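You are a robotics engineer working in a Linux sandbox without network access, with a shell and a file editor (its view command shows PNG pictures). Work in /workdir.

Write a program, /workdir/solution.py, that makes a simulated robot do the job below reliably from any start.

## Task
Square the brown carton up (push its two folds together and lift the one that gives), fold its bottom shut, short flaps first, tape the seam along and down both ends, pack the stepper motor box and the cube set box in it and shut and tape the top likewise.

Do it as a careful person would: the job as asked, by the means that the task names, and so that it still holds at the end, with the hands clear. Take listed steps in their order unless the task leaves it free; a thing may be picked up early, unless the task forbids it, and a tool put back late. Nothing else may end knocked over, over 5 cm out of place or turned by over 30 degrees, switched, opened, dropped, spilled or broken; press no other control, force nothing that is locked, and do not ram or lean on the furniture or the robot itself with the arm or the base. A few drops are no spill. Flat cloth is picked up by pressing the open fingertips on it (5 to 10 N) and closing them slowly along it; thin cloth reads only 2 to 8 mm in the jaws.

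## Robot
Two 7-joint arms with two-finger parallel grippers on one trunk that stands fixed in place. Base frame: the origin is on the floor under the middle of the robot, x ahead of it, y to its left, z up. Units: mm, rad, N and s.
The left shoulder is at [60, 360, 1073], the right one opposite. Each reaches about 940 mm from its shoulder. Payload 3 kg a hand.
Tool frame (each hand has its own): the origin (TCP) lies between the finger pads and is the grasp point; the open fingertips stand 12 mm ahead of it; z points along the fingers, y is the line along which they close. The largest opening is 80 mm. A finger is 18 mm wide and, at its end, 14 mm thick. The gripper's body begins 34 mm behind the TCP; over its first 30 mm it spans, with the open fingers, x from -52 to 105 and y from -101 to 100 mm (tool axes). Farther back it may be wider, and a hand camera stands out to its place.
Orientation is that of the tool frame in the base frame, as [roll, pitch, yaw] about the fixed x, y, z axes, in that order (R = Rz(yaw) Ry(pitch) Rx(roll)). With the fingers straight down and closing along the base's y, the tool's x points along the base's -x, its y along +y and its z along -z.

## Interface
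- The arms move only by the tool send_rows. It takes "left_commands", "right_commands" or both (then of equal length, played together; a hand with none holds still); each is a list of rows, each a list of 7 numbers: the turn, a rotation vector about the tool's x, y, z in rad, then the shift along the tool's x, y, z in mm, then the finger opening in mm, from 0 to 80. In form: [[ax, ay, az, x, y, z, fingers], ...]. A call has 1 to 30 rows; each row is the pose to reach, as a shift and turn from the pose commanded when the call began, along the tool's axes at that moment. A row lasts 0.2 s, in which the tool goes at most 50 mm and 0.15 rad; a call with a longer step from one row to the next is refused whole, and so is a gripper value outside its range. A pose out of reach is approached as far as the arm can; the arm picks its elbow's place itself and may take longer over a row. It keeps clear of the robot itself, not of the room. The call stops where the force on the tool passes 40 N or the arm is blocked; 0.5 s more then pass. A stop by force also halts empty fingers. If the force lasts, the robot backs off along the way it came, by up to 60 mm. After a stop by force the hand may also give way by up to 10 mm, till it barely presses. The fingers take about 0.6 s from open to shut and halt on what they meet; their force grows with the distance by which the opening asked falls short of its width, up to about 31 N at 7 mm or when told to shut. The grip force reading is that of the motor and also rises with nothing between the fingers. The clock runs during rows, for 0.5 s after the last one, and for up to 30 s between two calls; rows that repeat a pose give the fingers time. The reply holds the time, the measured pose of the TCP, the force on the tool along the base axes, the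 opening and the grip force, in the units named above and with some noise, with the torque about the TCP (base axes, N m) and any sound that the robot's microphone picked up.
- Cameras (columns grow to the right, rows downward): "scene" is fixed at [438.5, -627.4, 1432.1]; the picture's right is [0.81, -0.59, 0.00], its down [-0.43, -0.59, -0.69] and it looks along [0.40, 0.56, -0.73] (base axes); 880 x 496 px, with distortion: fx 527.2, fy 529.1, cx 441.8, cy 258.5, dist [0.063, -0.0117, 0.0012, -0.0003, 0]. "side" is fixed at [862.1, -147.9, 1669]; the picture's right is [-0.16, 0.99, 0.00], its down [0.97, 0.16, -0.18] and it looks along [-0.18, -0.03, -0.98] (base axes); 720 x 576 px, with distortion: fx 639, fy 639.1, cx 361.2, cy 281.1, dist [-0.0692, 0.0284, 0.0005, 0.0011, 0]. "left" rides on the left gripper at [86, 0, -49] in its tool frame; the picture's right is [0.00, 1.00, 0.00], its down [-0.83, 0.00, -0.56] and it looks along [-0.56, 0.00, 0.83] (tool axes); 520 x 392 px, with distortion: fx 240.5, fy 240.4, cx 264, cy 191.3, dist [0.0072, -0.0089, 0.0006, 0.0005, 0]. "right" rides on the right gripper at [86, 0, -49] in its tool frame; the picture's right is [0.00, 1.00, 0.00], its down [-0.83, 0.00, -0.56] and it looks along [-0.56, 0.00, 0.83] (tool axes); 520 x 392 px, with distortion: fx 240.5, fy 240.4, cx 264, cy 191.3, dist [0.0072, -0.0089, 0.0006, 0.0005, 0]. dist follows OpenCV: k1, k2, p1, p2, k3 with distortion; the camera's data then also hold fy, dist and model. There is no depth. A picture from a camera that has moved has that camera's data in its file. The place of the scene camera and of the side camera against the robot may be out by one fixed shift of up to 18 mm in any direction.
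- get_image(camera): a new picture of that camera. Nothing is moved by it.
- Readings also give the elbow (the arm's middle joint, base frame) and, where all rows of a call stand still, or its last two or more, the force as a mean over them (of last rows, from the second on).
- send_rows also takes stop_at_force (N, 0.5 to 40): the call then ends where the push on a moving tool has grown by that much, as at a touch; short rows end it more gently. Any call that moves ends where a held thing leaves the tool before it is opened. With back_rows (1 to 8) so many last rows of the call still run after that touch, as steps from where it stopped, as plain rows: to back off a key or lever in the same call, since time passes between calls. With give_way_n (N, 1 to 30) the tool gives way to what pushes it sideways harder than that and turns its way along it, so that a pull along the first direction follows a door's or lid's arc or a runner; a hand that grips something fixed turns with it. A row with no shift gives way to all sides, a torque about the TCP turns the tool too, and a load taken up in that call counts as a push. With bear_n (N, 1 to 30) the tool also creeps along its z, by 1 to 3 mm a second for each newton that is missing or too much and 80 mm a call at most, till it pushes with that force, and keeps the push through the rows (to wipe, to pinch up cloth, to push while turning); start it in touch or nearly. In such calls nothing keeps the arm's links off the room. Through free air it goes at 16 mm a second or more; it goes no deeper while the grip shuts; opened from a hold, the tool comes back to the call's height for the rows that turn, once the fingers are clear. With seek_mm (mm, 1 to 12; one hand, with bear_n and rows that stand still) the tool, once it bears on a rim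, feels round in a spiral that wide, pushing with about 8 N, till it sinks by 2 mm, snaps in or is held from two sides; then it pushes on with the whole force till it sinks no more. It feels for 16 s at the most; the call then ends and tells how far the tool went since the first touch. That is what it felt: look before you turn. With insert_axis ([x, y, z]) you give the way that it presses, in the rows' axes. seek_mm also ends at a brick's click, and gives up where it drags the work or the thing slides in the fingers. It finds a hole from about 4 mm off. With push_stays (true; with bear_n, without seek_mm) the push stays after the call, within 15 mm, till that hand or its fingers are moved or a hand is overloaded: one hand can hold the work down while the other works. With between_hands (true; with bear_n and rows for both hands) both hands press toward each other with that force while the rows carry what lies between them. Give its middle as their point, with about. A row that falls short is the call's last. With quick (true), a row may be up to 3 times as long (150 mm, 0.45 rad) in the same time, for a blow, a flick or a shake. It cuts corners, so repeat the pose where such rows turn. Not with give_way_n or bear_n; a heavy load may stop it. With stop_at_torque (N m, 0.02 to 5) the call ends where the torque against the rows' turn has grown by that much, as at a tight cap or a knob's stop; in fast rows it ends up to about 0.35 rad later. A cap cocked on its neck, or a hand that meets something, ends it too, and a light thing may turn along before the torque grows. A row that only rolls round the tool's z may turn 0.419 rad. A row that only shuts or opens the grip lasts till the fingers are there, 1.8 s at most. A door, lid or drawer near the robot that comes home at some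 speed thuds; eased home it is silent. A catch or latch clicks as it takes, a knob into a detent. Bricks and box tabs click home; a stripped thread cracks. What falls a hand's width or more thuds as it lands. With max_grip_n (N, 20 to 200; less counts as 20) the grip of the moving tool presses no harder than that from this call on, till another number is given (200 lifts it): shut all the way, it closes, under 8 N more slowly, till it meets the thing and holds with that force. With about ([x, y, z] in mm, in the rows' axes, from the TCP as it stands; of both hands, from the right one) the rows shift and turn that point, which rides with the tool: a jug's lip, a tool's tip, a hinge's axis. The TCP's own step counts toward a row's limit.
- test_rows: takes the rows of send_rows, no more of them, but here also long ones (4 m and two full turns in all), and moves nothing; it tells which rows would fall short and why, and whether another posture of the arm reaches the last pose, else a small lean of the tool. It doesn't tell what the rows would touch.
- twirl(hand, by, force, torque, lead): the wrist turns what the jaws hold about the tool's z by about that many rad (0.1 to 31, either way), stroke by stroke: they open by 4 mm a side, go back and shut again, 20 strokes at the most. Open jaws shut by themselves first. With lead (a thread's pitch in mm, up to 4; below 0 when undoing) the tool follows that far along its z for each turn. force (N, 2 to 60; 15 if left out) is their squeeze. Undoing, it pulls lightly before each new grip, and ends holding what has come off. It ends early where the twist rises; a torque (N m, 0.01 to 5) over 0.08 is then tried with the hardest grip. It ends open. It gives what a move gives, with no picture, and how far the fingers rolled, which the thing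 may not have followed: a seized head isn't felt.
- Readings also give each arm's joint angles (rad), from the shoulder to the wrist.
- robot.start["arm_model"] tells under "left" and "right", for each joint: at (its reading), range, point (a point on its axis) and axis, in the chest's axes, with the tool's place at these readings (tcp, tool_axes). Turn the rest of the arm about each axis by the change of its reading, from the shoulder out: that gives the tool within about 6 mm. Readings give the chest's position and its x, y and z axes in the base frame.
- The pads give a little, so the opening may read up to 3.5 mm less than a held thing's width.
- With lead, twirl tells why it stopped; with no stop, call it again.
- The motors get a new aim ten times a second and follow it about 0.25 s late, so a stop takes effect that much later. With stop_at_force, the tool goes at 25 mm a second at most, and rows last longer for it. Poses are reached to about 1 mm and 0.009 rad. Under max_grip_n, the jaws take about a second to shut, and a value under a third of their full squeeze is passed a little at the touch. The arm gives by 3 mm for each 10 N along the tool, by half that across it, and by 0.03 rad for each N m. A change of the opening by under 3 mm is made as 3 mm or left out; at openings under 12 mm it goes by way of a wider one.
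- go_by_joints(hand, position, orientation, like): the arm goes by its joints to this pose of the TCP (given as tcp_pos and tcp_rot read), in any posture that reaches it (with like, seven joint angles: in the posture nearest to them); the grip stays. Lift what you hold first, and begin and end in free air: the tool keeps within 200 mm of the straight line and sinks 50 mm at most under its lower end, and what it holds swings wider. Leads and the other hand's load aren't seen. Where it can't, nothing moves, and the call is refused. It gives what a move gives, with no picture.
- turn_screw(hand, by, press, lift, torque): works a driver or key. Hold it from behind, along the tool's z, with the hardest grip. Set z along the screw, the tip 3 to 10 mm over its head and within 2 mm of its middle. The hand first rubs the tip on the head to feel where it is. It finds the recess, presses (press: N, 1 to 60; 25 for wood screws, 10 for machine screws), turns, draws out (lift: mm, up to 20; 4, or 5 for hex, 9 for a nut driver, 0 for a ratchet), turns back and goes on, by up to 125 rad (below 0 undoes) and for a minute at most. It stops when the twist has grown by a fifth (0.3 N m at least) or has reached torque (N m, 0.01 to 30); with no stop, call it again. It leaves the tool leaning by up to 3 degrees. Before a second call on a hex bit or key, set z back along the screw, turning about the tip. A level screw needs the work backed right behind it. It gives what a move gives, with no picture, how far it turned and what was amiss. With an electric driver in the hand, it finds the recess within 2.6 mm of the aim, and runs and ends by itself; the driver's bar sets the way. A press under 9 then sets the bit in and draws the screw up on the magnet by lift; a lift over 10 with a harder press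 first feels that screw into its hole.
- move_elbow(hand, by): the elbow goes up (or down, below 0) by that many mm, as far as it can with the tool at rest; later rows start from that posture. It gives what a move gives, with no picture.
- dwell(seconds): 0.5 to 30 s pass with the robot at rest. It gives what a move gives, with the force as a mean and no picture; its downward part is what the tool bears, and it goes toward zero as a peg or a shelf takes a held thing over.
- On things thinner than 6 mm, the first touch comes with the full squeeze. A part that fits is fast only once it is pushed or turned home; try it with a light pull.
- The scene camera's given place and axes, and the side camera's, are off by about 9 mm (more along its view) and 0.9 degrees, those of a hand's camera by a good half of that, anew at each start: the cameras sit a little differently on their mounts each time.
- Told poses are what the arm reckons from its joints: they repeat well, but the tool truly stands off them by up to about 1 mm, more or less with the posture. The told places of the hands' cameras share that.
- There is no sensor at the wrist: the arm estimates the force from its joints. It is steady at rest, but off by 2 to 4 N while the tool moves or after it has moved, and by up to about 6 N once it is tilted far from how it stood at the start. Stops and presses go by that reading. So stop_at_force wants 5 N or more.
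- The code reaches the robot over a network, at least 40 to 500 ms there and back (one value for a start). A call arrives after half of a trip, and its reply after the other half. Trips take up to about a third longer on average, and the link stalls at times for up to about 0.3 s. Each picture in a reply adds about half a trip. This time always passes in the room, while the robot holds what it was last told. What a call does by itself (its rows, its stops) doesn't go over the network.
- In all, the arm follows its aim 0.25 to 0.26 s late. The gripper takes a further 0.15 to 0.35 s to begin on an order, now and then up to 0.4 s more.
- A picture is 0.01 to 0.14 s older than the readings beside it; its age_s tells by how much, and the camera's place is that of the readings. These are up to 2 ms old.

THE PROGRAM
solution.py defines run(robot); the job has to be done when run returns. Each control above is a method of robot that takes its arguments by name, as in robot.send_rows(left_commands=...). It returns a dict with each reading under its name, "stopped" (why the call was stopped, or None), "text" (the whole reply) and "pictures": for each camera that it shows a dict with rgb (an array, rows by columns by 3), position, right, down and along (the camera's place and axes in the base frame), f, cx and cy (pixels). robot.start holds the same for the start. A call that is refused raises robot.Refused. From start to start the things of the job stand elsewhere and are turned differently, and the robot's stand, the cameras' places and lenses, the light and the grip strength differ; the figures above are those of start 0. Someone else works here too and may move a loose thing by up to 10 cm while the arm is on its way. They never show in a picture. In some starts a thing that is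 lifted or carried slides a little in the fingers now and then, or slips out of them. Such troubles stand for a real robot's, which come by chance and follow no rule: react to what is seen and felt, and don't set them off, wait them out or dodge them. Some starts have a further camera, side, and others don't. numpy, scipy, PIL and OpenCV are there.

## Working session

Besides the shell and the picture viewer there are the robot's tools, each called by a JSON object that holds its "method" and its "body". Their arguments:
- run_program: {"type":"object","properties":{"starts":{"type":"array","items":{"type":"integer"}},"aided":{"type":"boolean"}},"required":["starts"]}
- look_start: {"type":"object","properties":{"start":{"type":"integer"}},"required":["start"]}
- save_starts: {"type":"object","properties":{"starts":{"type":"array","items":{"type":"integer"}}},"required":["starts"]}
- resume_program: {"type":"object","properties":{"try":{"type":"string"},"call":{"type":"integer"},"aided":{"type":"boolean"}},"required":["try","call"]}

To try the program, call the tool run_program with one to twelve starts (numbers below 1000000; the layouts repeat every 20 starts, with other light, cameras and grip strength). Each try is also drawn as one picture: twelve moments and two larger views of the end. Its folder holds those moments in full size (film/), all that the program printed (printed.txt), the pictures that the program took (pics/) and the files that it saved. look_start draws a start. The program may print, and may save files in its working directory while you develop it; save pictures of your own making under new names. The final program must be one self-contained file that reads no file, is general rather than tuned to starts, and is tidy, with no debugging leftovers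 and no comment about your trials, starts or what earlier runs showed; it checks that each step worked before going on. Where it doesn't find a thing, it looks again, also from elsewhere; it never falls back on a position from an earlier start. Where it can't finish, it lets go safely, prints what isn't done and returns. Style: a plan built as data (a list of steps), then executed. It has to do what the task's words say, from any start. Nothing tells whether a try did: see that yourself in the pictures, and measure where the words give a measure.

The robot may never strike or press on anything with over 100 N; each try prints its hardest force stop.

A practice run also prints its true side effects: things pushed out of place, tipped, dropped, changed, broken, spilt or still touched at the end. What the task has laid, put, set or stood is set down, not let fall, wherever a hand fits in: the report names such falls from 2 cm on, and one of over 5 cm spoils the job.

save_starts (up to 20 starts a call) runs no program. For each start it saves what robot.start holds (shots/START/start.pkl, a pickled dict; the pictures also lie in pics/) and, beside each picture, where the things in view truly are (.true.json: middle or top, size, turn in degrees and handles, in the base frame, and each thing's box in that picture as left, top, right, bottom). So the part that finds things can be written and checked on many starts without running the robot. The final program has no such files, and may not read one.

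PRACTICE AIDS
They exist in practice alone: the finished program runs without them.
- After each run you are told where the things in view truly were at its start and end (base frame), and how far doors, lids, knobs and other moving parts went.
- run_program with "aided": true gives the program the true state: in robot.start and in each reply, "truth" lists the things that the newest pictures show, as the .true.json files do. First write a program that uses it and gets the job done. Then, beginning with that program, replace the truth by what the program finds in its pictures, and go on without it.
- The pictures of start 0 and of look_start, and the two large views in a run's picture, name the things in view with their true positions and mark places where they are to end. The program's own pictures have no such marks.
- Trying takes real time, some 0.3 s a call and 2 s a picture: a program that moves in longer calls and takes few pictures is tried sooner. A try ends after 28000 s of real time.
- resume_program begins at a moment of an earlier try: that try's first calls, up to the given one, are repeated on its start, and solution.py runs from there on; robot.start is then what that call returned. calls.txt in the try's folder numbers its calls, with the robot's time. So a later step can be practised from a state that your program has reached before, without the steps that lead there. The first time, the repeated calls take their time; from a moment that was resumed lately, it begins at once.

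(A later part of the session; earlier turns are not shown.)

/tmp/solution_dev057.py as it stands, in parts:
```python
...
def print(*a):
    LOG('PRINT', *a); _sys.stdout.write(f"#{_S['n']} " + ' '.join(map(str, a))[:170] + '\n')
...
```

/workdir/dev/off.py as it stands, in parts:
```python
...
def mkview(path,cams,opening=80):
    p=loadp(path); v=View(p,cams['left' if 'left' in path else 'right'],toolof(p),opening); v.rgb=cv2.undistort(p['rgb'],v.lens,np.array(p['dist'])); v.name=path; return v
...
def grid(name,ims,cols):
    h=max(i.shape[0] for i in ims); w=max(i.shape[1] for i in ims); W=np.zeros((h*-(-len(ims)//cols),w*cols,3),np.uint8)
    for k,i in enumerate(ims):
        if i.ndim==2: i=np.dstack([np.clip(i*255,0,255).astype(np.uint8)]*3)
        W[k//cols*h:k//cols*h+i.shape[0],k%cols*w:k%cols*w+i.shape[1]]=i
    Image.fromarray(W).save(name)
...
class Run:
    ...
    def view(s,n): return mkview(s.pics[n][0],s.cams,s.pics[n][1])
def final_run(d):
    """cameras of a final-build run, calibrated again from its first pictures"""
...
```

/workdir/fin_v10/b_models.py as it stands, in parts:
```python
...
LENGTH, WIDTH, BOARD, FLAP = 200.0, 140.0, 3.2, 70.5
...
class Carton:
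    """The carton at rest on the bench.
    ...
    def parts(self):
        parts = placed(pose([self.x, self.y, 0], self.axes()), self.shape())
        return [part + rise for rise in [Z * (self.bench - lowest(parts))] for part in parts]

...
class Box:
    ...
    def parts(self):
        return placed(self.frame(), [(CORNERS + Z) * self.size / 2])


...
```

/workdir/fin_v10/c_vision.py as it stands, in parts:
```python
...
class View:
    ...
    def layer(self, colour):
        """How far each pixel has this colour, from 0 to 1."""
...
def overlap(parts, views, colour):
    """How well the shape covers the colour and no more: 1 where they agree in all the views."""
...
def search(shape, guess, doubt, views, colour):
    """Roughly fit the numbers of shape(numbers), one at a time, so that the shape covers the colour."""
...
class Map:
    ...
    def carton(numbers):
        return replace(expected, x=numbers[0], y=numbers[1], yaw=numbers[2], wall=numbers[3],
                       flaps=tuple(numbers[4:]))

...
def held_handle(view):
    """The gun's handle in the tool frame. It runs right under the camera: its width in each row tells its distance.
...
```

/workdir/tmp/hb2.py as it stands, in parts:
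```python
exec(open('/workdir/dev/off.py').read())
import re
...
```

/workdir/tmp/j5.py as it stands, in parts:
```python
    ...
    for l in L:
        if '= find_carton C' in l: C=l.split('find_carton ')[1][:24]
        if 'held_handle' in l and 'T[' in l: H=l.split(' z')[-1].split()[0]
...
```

View /workdir/tmp/m.png

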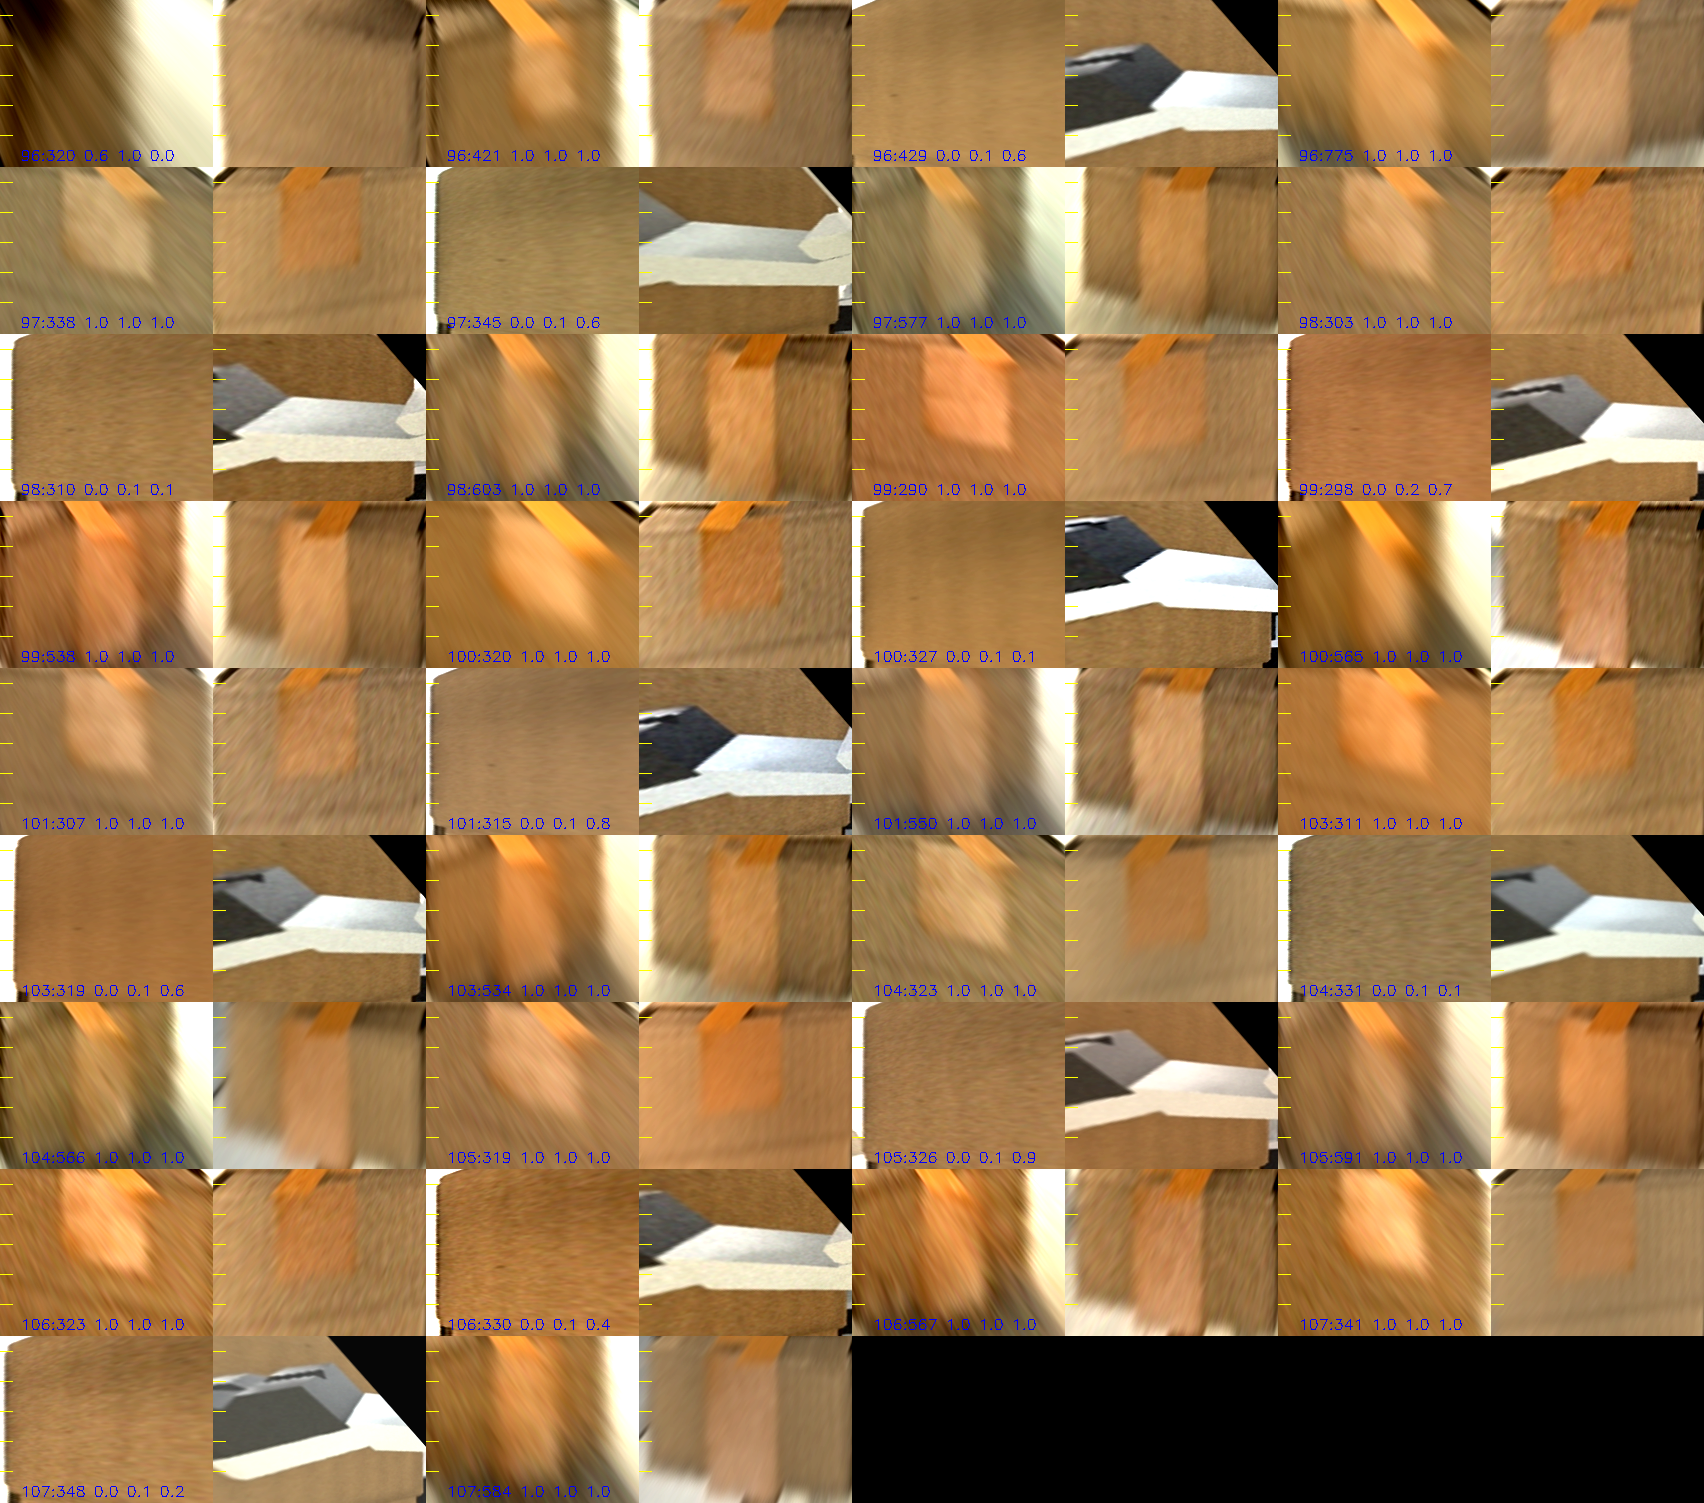

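View /workdir/runs/071_start102/film.png

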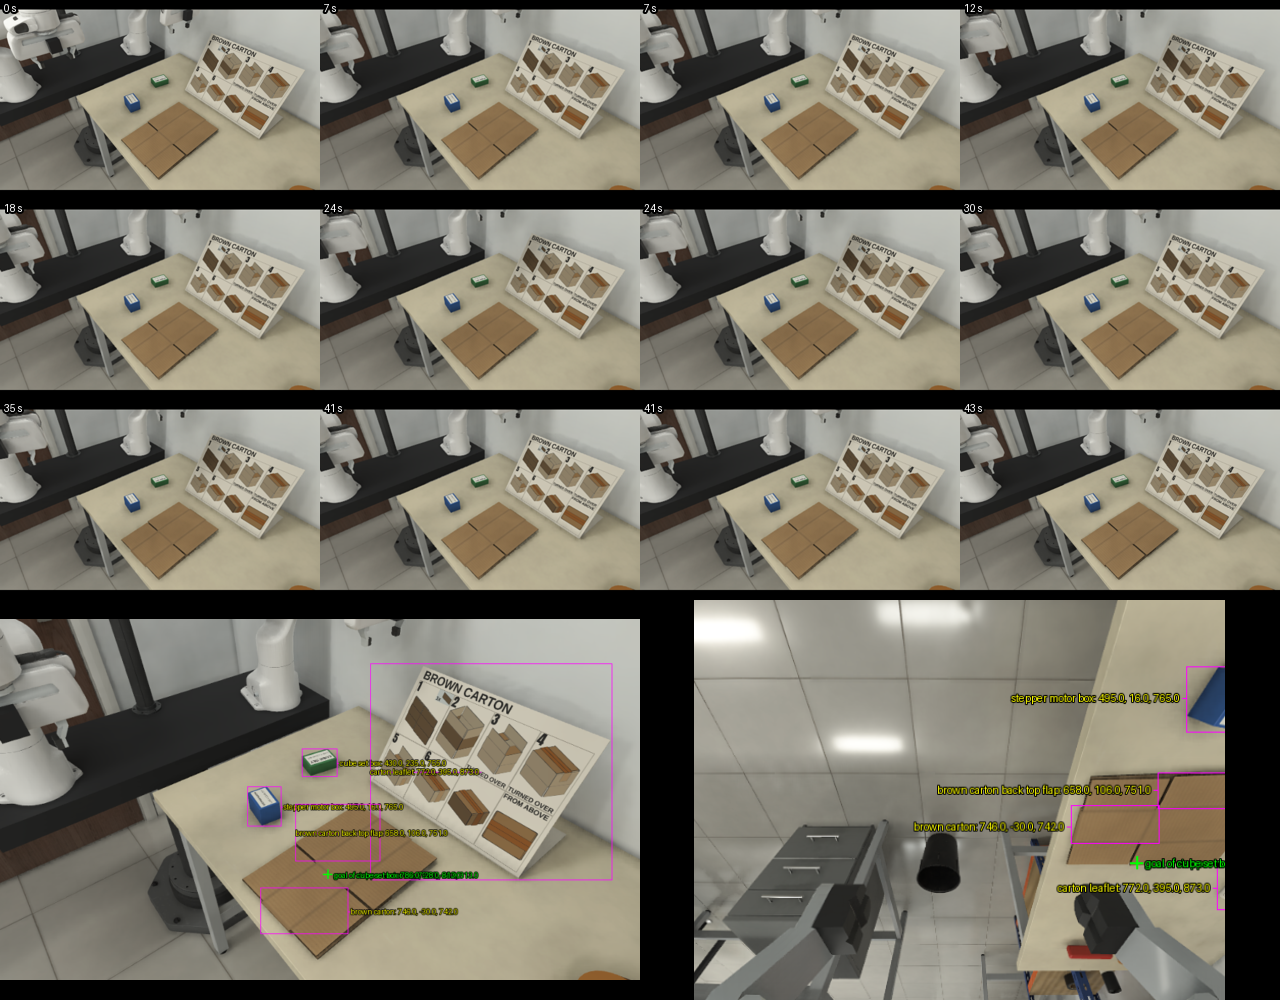

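```bash
cd /workdir && grep -n "carton_shift" runs/068_start94/log.txt runs/065_start40/log.txt | cut -c1-160 | head -40; grep -n "come_to_carton" fin/*.py | cut -c1-150; sed -n 1,60p dev/wrap.py | cut -c1-220
```

```text
runs/068_start94/log.txt:90:#89 = carton_shift 1.50 0.1s
runs/068_start94/log.txt:106:#103 = carton_shift 1.50 0.1s
runs/068_start94/log.txt:135:#128 = carton_shift 1.50 0.1s
runs/068_start94/log.txt:153:#144 = carton_shift 2.99 0.1s
runs/068_start94/log.txt:167:#156 = carton_shift 3.25 0.1s
runs/068_start94/log.txt:184:#171 = carton_shift 2.12 0.1s
runs/068_start94/log.txt:209:#194 = carton_shift 3.35 0.1s
runs/065_start40/log.txt:111:#109 = carton_shift 2.12 0.1s
runs/065_start40/log.txt:122:#119 = carton_shift 0.87 0.1s
runs/065_start40/log.txt:137:#132 = carton_shift 0.00 0.1s
runs/065_start40/log.txt:166:#157 = carton_shift 4.74 0.1s
runs/065_start40/log.txt:184:#173 = carton_shift 3.25 0.1s
runs/065_start40/log.txt:198:#185 = carton_shift 2.37 0.1s
runs/065_start40/log.txt:215:#200 = carton_shift 0.00 0.1s
runs/065_start40/log.txt:241:#224 = carton_shift 2.37 0.1s
runs/065_start40/log.txt:257:#238 = carton_shift 2.99 0.1s
runs/065_start40/log.txt:374:#315 = carton_shift 3.00 0.1s
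runs/065_start40/log.txt:391:#330 = carton_shift 3.49 0.1s
runs/065_start40/log.txt:412:#348 = carton_shift 0.00 0.1s
runs/065_start40/log.txt:473:#410 = carton_shift 7.24 0.1s
runs/065_start40/log.txt:488:#423 = carton_shift 0.00 0.1s
runs/065_start40/log.txt:492:#426 = carton_shift 6.86 0.1s
runs/065_start40/log.txt:500:#433 = carton_shift 6.84 0.1s
runs/065_start40/log.txt:524:#455 = carton_shift 2.12 0.1s
fin/e_job.py:88:    def come_to_carton(self, grips, **goals):
fin/g_carton.py:26:        job.come_to_carton({'right': 80}, right=moved(way[0], 35 * Z))
fin/g_carton.py:67:    job.come_to_carton(dict.fromkeys(HANDS, 50), **{hand: moved(T, 40 * Z) for hand, T in start.items()})
fin/g_carton.py:99:    job.come_to_carton({'right': 80}, right=start @ pose(-50 * Z))
fin/g_carton.py:135:    job.come_to_carton(dict.fromkeys(HANDS, 28), **{hand: clamp(hand, 0, 60, 10) for hand in HANDS})
fin/h_flaps.py:16:    job.come_to_carton(dict.fromkeys(hands, grip), **goals)
fin/j_tape.py:160:    job.come_to_carton({'left': 46}, left=mouth @ on_seam(-75, 75))


# ================= development wrapper (not part of the final program)
import json as _json, traceback as _tb, dataclasses as _dc, sys as _sys, time as _time
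_L = []; _S = {}; _G = globals()
def _f(v, d=1): return np.array2string(np.round(np.asarray(v, float), d), separator=',', max_line_width=999, suppress_small=True).replace(' ', '').replace('.,', ',').replace('.]', ']')
def LOG(*a): _L.append(f"#{_S.get('n', 0)} " + ' '.join(str(x) for x in a))
def _true(truth):
    t = {x['name']: x for x in truth}; out = []
    c, b = t.get('brown carton'), t.get('brown carton back wall')
    if c and b: out.append(f"C{_f((np.array(c['centre']) + b['centre']) / 2)} y{c['yaw']} t{c['tilt']} w{180 - b['now']:.0f}")
    elif c: out.append(f"Cfront{_f(c['centre'])} y{c['yaw']} t{c['tilt']}")
    for end in ('bottom', 'top'):
        a = [t.get(f'brown carton {s} {end} flap', {}).get('now') for s in ('back', 'left', 'front', 'right')]
        if any(x and abs(x) > 2 for x in a): out.append(end[0] + '(' + ','.join('-' if x is None else '%.0f' % x for x in a) + ')')
    for n, k in ((STEPPER, 'S'), (CUBE, 'Q'), ('red tape gun', 'G')):
        if n in t: out.append(f"{k}{_f(t[n]['centre'])} y{t[n]['yaw']}" + (f" t{t[n]['tilt']}" if t[n]['tilt'] else ''))
    return ' '.join(out)
class _Robot:
    def __init__(s, r): s.r = r; s.start = r.start; s.Refused = r.Refused; s.truth = {}; s.pics = []
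    def __getattr__(s, name):
        def call(**kw):
            try: rep = getattr(s.r, name)(**kw)
            except s.r.Refused as e: _S['n'] += 1; LOG('REFUSED', name, str(e)[:200]); raise
            _S['n'] += 1; job = _S.get('job'); who = ' '.join(f.f_code.co_name for f in _frames() if f.f_code.co_name not in _SKIP)[:40]
            if name == 'get_image':
                s.truth = {t['name']: t for t in rep.get('truth') or []}
                g = s.truth.get('red tape gun'); inhand = ' inhand' + _f(carry(np.linalg.inv(job.arms.at('right')), g['centre'])) if g and job.arms.opening('right') < 30 else ''
                LOG('pic', kw['camera'], who, inhand, _true(rep.get('truth') or [])); s.pics.append((_S['n'], kw['camera'], job.arms.opening(kw['camera']), rep.get('truth')))
            elif name == 'test_rows':
                if not rep['text'].startswith('every'): LOG('test', who, rep['text'][:130].replace('\n', '|'))
            else:
                hs = [h for h in HANDS if h + '_commands' in kw or name != 'send_rows' or np.linalg.norm(rep[h + '_contact_force']) > 7]; txt = []
                for h in hs:
                    p = np.array(rep[h + '_tcp_pos']); aim = job.arms.aim[h]
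                    aim = carry(aim, kw[h + '_commands'][-1][3:6]) if h + '_commands' in kw else aim[:3, 3]
                    txt.append(f"{h[0]}{_f(p, 0)} e{_f(p - aim)} F{_f(rep[h + '_contact_force'], 0)} o{rep[h + '_opening']}" + (f" T{_f(rep[h + '_wrist_torque'], 2)}" if np.linalg.norm(rep[h + '_wrist_torque']) > .25 els
                extra = [l[:150] for l in rep['text'].split('\n') if l.startswith('heard') or 'out of reach' in l]
                LOG(f"{rep['time']:.0f}s", name[:4] if name != 'send_rows' else '', who, *txt, *extra, 'STOP ' + rep['stopped'][:110] if rep['stopped'] else ''); _S['t'] = rep['time']; _S.setdefault('joints', {})[_S['n']
            return rep
        return call
_SKIP = {'call', '_go2', 'move', 'hear', 'carry_out', 'attempt', 'run', '_run', 'act', 'view', '<listcomp>', '<genexpr>', 'seek', 'reaches', 'wrapped', '<module>', '<lambda>', 'follow'}
def _frames():
    f = _sys._getframe(1)
    while f and f.f_globals is _G: yield f; f = f.f_back
def _show(v):
    if isinstance(v, Carton): return f"C{_f([v.x, v.y])} y{v.yaw:.1f} w{v.wall:.1f} f{_f(v.flaps, 0)} r{v.roll} p{v.pitch} b{v.bench:.1f}"
    if isinstance(v, Box): return f"B{_f([v.x, v.y])} y{v.yaw:.1f} {v.size}"
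    if isinstance(v, np.ndarray) and v.shape == (4, 4): return f"T{_f(v[:3, 3])} y{yaw_of(v[:, 0]):.1f} z{np.degrees(np.arcsin(v[2, 0])):.1f}"
    if isinstance(v, (tuple, list)): return '(' + ' '.join(_show(x) for x in v) + ')'
    return f'{v:.2f}' if isinstance(v, float) else str(v)
def _watch(name):
    fn = _G[name]
    def wrapped(*a, **k):
        t = _time.process_time(); r = fn(*a, **k)
        if not (name == 'refit_box' and len(a) >= 4 or name == 'refit_gun' and any(f.f_code.co_name == 'find_gun' for f in _frames())):
            LOG('=', name, _show(r), f'{_time.process_time() - t:.1f}s')
            if name == 'find_carton': _S['finds'].append((_S['n'], len(a[0]), _dc.astuple(a[1])))
        return r
    _G[name] = wrapped
```

View /workdir/runs/071_start96/film.png

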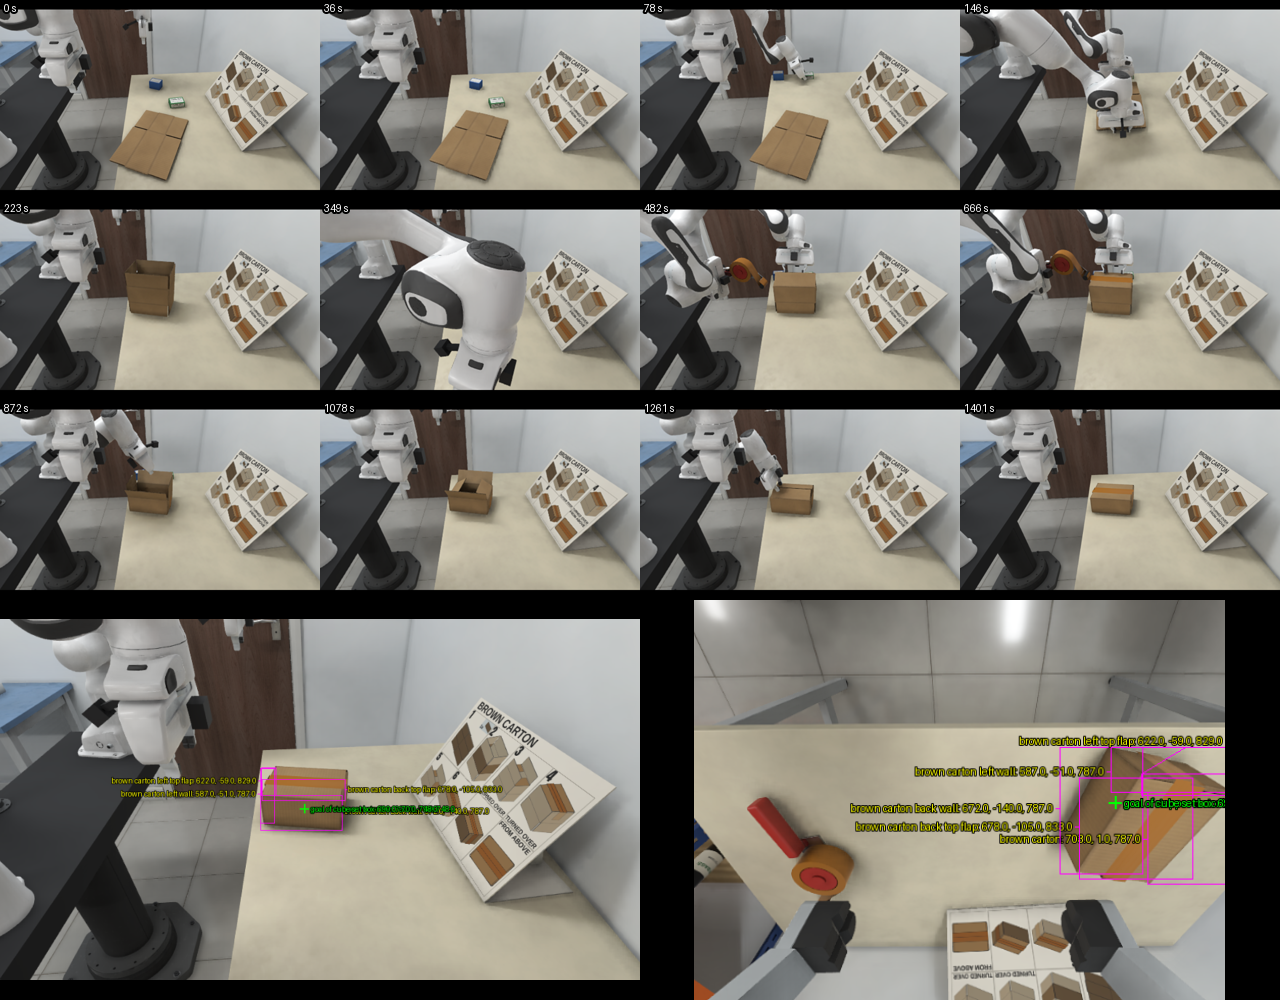

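```bash
cd /workdir && cat > tmp/hb3.py <<'E'
exec(open('/workdir/dev/off.py').read())
cams,flat,fs=final_run('071_start96')
ims=[]
for f in fs:
    n=int(f.split('/')[-1].split('_')[0])
    if 'right' in f and 225<n<420:
        v=mkview(f,cams,22)
        red = cv2.morphologyEx((v.layer('red') > 0.4).astype(np.uint8), cv2.MORPH_OPEN, np.ones((15, 15), np.uint8))
        if red[12:270].sum()<8000: continue
        labels, rows = cv2.connectedComponents(red)[1], np.arange(12, 270, 3)
        widths = (labels[rows] == 1 + np.bincount(labels[rows].ravel(), minlength=2)[1:].argmax()).sum(1)
        H=held_handle(v); print(n,H[:3,3],np.degrees(np.arctan2(H[0,2],H[0,0])).round(1),widths[::12],v.tool[:3,3].round())
        im=v.rgb.copy(); cv2.putText(im,str(n),(5,25),0,.8,(0,255,0),2); ims.append(cv2.resize(im,None,fx=.7,fy=.7))
grid('tmp/m.png',ims[:16],4)
E
python tmp/hb3.py; sed -n '1,400p' runs/071_start96/calls.txt | awk 'NR>215 && NR<300' | cut -c1-110 | head -90
```

```text
231 [0.   0.   0.05] -44.9 [52 47 43 38 35 31  0  0] [ 744. -702.  878.]
235 [ 0.  0. -0.] 10.1 [399 380 353 332 311 280 239 195] [ 763. -700.  770.]
238 [0. 0. 0.] 19.8 [403 385 362 344 334 327 318 299] [ 712. -268.  966.]
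240 [0. 0. 0.] 19.8 [402 386 364 346 334 327 319 298] [ 850. -101. 1048.]
251 [0. 0. 0.] 19.8 [396 388 369 350 339 330 321 301] [ 813.  -95. 1113.]
262 [0. 0. 0.] 19.8 [403 385 363 345 335 328 319 300] [377. -11. 957.]
304 [ 0.  0. -0.] 13.1 [406 383 360 344 331 320 308 277] [ 712. -268. 1050.]
305 [ 0.  0. -0.] 13.1 [406 383 360 344 331 320 308 277] [ 712. -269. 1050.]
308 [ 0.    0.   -0.01] 13.2 [402 385 362 344 334 321 310 282] [ 763. -700.  805.]
352 [0.   0.   0.04] -45.1 [51 47 43 39 34 31  0  0] [ 745. -703.  879.]
356 [ 0.  0. -0.] 10.2 [400 379 354 331 313 282 242 196] [ 764. -701.  770.]
359 [ 0.  0. -0.] 10.2 [402 378 353 331 312 281 242 197] [ 712. -268.  966.]
361 [ 0.  0. -0.] 10.5 [401 380 354 332 313 283 244 201] [ 850. -100. 1049.]
375 [0. 0. 0.] 10.5 [396 383 356 334 315 284 245 201] [ 812.  -93. 1113.]
386 [0.   0.   0.01] 10.1 [403 378 353 330 312 283 244 192] [374. -14. 957.]
399 [ 0.  0. -0.] 10.4 [407 377 352 330 311 284 245 199] [ 713. -268. 1051.]
402 [0. 0. 0.] 10.5 [403 381 354 332 314 287 250 200] [ 765. -701.  794.]
216 422.1 s get_image
217 423.6 s send_rows
218 425.1 s send_rows
219 426.3 s send_rows
220 431.5 s send_rows
221 433.2 s send_rows
222 438.4 s send_rows
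223 440.6 s send_rows
224 447.1 s send_rows
225 453.7 s send_rows
226 453.8 s get_image
227 455.2 s send_rows
228 456.8 s send_rows
229 457.9 s send_rows
230 459.1 s send_rows
231 460.3 s send_rows
232 461.4 s send_rows
233 462.6 s send_rows
234 463.8 s send_rows
235 465.3 s send_rows
236 466.5 s send_rows
237 468.5 s send_rows
238 469.6 s send_rows
239 471.6 s send_rows
240 472.8 s send_rows
241 474.1 s send_rows
242 476.1 s send_rows
243 477.3 s send_rows
244 479.1 s send_rows
245 480.2 s send_rows
246 482.2 s send_rows
247 483.4 s send_rows
248 485.3 s send_rows
249 486.5 s send_rows
250 487.9 s send_rows
251 490.0 s send_rows
252 491.8 s send_rows
253 493.0 s send_rows
254 494.9 s send_rows
255 496.1 s send_rows
256 498.1 s send_rows
257 499.2 s send_rows
258 502.6 s send_rows
259 505.2 s send_rows
260 507.0 s send_rows
261 508.9 s send_rows
262 510.1 s send_rows
263 514.4 s send_rows
264 519.1 s send_rows
265 519.2 s get_image
266 519.3 s get_image
267 525.9 s send_rows
268 528.7 s send_rows
269 528.8 s get_image
270 532.4 s send_rows
271 534.9 s send_rows
272 536.2 s send_rows
273 538.2 s send_rows
274 539.4 s send_rows
275 542.5 s send_rows
276 544.0 s go_by_joints
277 545.4 s go_by_joints
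278 545.4 s test_rows
279 549.4 s send_rows
280 549.5 s get_image
281 549.6 s get_image
282 550.3 s test_rows
283 555.3 s send_rows
284 555.3 s get_image
285 555.9 s test_rows
286 556.6 s send_rows
287 559.8 s send_rows
288 560.6 s go_by_joints
289 561.7 s go_by_joints
290 567.3 s send_rows
291 567.3 s get_image
292 567.5 s get_image
293 569.2 s send_rows
294 571.4 s send_rows
295 572.5 s send_rows
296 575.3 s send_rows
297 577.1 s send_rows
298 578.5 s send_rows
299 579.4 s send_rows
```

View /workdir/tmp/m.png

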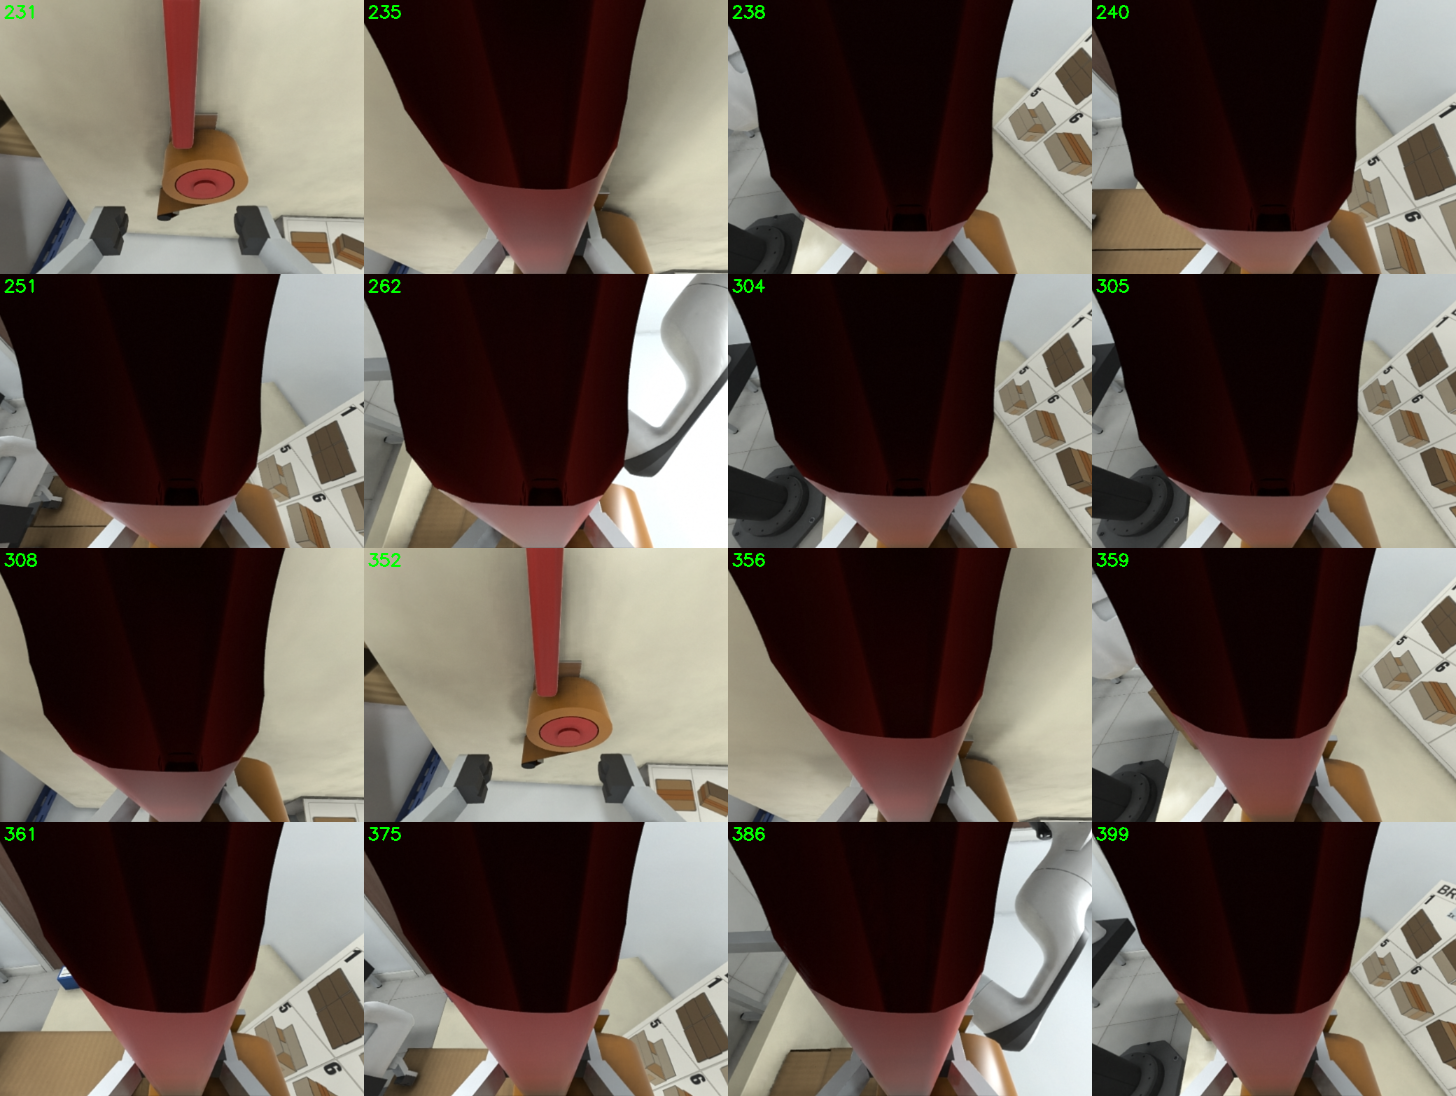

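```bash
cd /workdir && cat > tmp/cs.py <<'E'
exec(open('/workdir/dev/off.py').read())
import re
def both(carton, views):
    def shape(numbers): return replace(carton, x=numbers[0], y=numbers[1], yaw=numbers[2]).parts()
    guess = np.array([carton.x, carton.y, carton.yaw])
    shift = search(shape, guess, np.array([30, 30, 10]), views, 'card') - guess
    return np.hypot(*shift[:2]) + abs(np.radians(shift[2])) * LENGTH / 2, overlap(shape(guess + shift), views, 'card') - overlap(shape(guess), views, 'card')
for r in ('065_start40','068_start94'):
    R=Run(r); L=open(R.d+'/log.txt').read().split('\n')
    for i,l in enumerate(L):
        if '= carton_shift' not in l: continue
        ns=[];j=i-1
        while ' pic ' in L[j]: ns.append(int(L[j].split()[0][1:])); who=L[j].split()[4]; j-=1
        prev=[x for x in L[:i] if '= find_carton C' in x or '= calibrate C' in x]
        m=re.search(r'C\[([-\d.]+),([-\d.]+)\] y([-\d.]+) w([-\d.]+) f\[(.*?)\] r([-\d.]+) p([-\d.]+) b([\d.]+)',prev[-1]) if prev else None
        if not m: continue
        vs=[R.view(n) for n in ns]
        cs=[Carton(float(m[8]),float(m[1]),float(m[2]),float(m[3]),float(m[4]),tuple(map(float,m[5].split(','))),o,float(m[6]),float(m[7])) for o in (0,90)]
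        c=max(cs,key=lambda c:overlap(c.parts(),vs,'card'))
        out=[]
        for d in (25,50,90):
            res=[both(replace(c,x=c.x+d*np.cos(a),y=c.y+d*np.sin(a)),vs) for a in np.arange(6)*np.pi/3]
            out.append(f"{d}: old {sum(s>14 for s,g in res)} new {sum(s>14 and g>0.02 for s,g in res)}")
        print(r,ns,who,np.round(both(c,vs),3),' | '.join(out),flush=True)
E
timeout 200 python tmp/cs.py
```

```text
065_start40 [109] slide_flat_carton [ 5.41 -0.03] 25: old 5 new 5 | 50: old 5 new 5 | 90: old 6 new 6
065_start40 [119] slide_flat_carton [1.75 0.01] 25: old 6 new 6 | 50: old 6 new 6 | 90: old 6 new 6
065_start40 [132, 131] square [0.87 0.  ] 25: old 6 new 6 | 50: old 6 new 6 | 90: old 6 new 6
065_start40 [157] stand [ 4.74 -0.01] 25: old 6 new 6 | 50: old 6 new 6 | 90: old 6 new 6
065_start40 [173, 172] come_over [3.25 0.01] 25: old 6 new 6 | 50: old 6 new 6 | 90: old 6 new 6
065_start40 [185, 184] come_over [2.37 0.01] 25: old 6 new 6 | 50: old 6 new 6 | 90: old 6 new 6
065_start40 [200, 199] come_over [0. 0.] 25: old 6 new 6 | 50: old 6 new 6 | 90: old 6 new 6
065_start40 [224, 223] roll_carton [ 2.37 -0.  ] 25: old 6 new 6 | 50: old 6 new 6 | 90: old 6 new 6
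065_start40 [238] tape [3.87 0.01] 25: old 6 new 6 | 50: old 6 new 6 | 90: old 6 new 6
065_start40 [315, 314] roll_carton [3.25 0.  ] 25: old 6 new 6 | 50: old 6 new 6 | 90: old 6 new 6
065_start40 [330, 329] roll_carton [2.62 0.01] 25: old 6 new 6 | 50: old 6 new 6 | 90: old 6 new 6
065_start40 [348, 347] come_over [0.87 0.  ] 25: old 6 new 6 | 50: old 6 new 6 | 90: old 6 new 6
065_start40 [410, 409] come_over [7.24 0.09] 25: old 6 new 6 | 50: old 6 new 6 | 90: old 6 new 6
065_start40 [423] come_over [1.5  0.01] 25: old 6 new 6 | 50: old 6 new 6 | 90: old 6 new 6
065_start40 [426] come_over [8.03 0.03] 25: old 6 new 6 | 50: old 6 new 6 | 90: old 6 new 6
065_start40 [433] come_over [9.77 0.07] 25: old 6 new 6 | 50: old 6 new 6 | 90: old 6 new 6
065_start40 [455] tape [2.99 0.02] 25: old 6 new 6 | 50: old 6 new 6 | 90: old 6 new 6
068_start94 [89] slide_flat_carton [1.5  0.03] 25: old 6 new 6 | 50: old 6 new 6 | 90: old 6 new 6
068_start94 [103, 102] square [1.5  0.01] 25: old 6 new 6 | 50: old 6 new 6 | 90: old 6 new 6
068_start94 [128] stand [1.5  0.01] 25: old 6 new 6 | 50: old 6 new 6 | 90: old 6 new 6
068_start94 [144, 143] come_over [2.99 0.04] 25: old 6 new 6 | 50: old 6 new 6 | 90: old 6 new 6
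068_start94 [156, 155] come_over [3.25 0.01] 25: old 6 new 6 | 50: old 6 new 6 | 90: old 6 new 6
068_start94 [171, 170] come_over [2.99 0.02] 25: old 6 new 6 | 50: old 6 new 6 | 90: old 6 new 6
068_start94 [194] tape [4.23 0.09] 25: old 6 new 6 | 50: old 6 new 6 | 90: old 6 new 6
```

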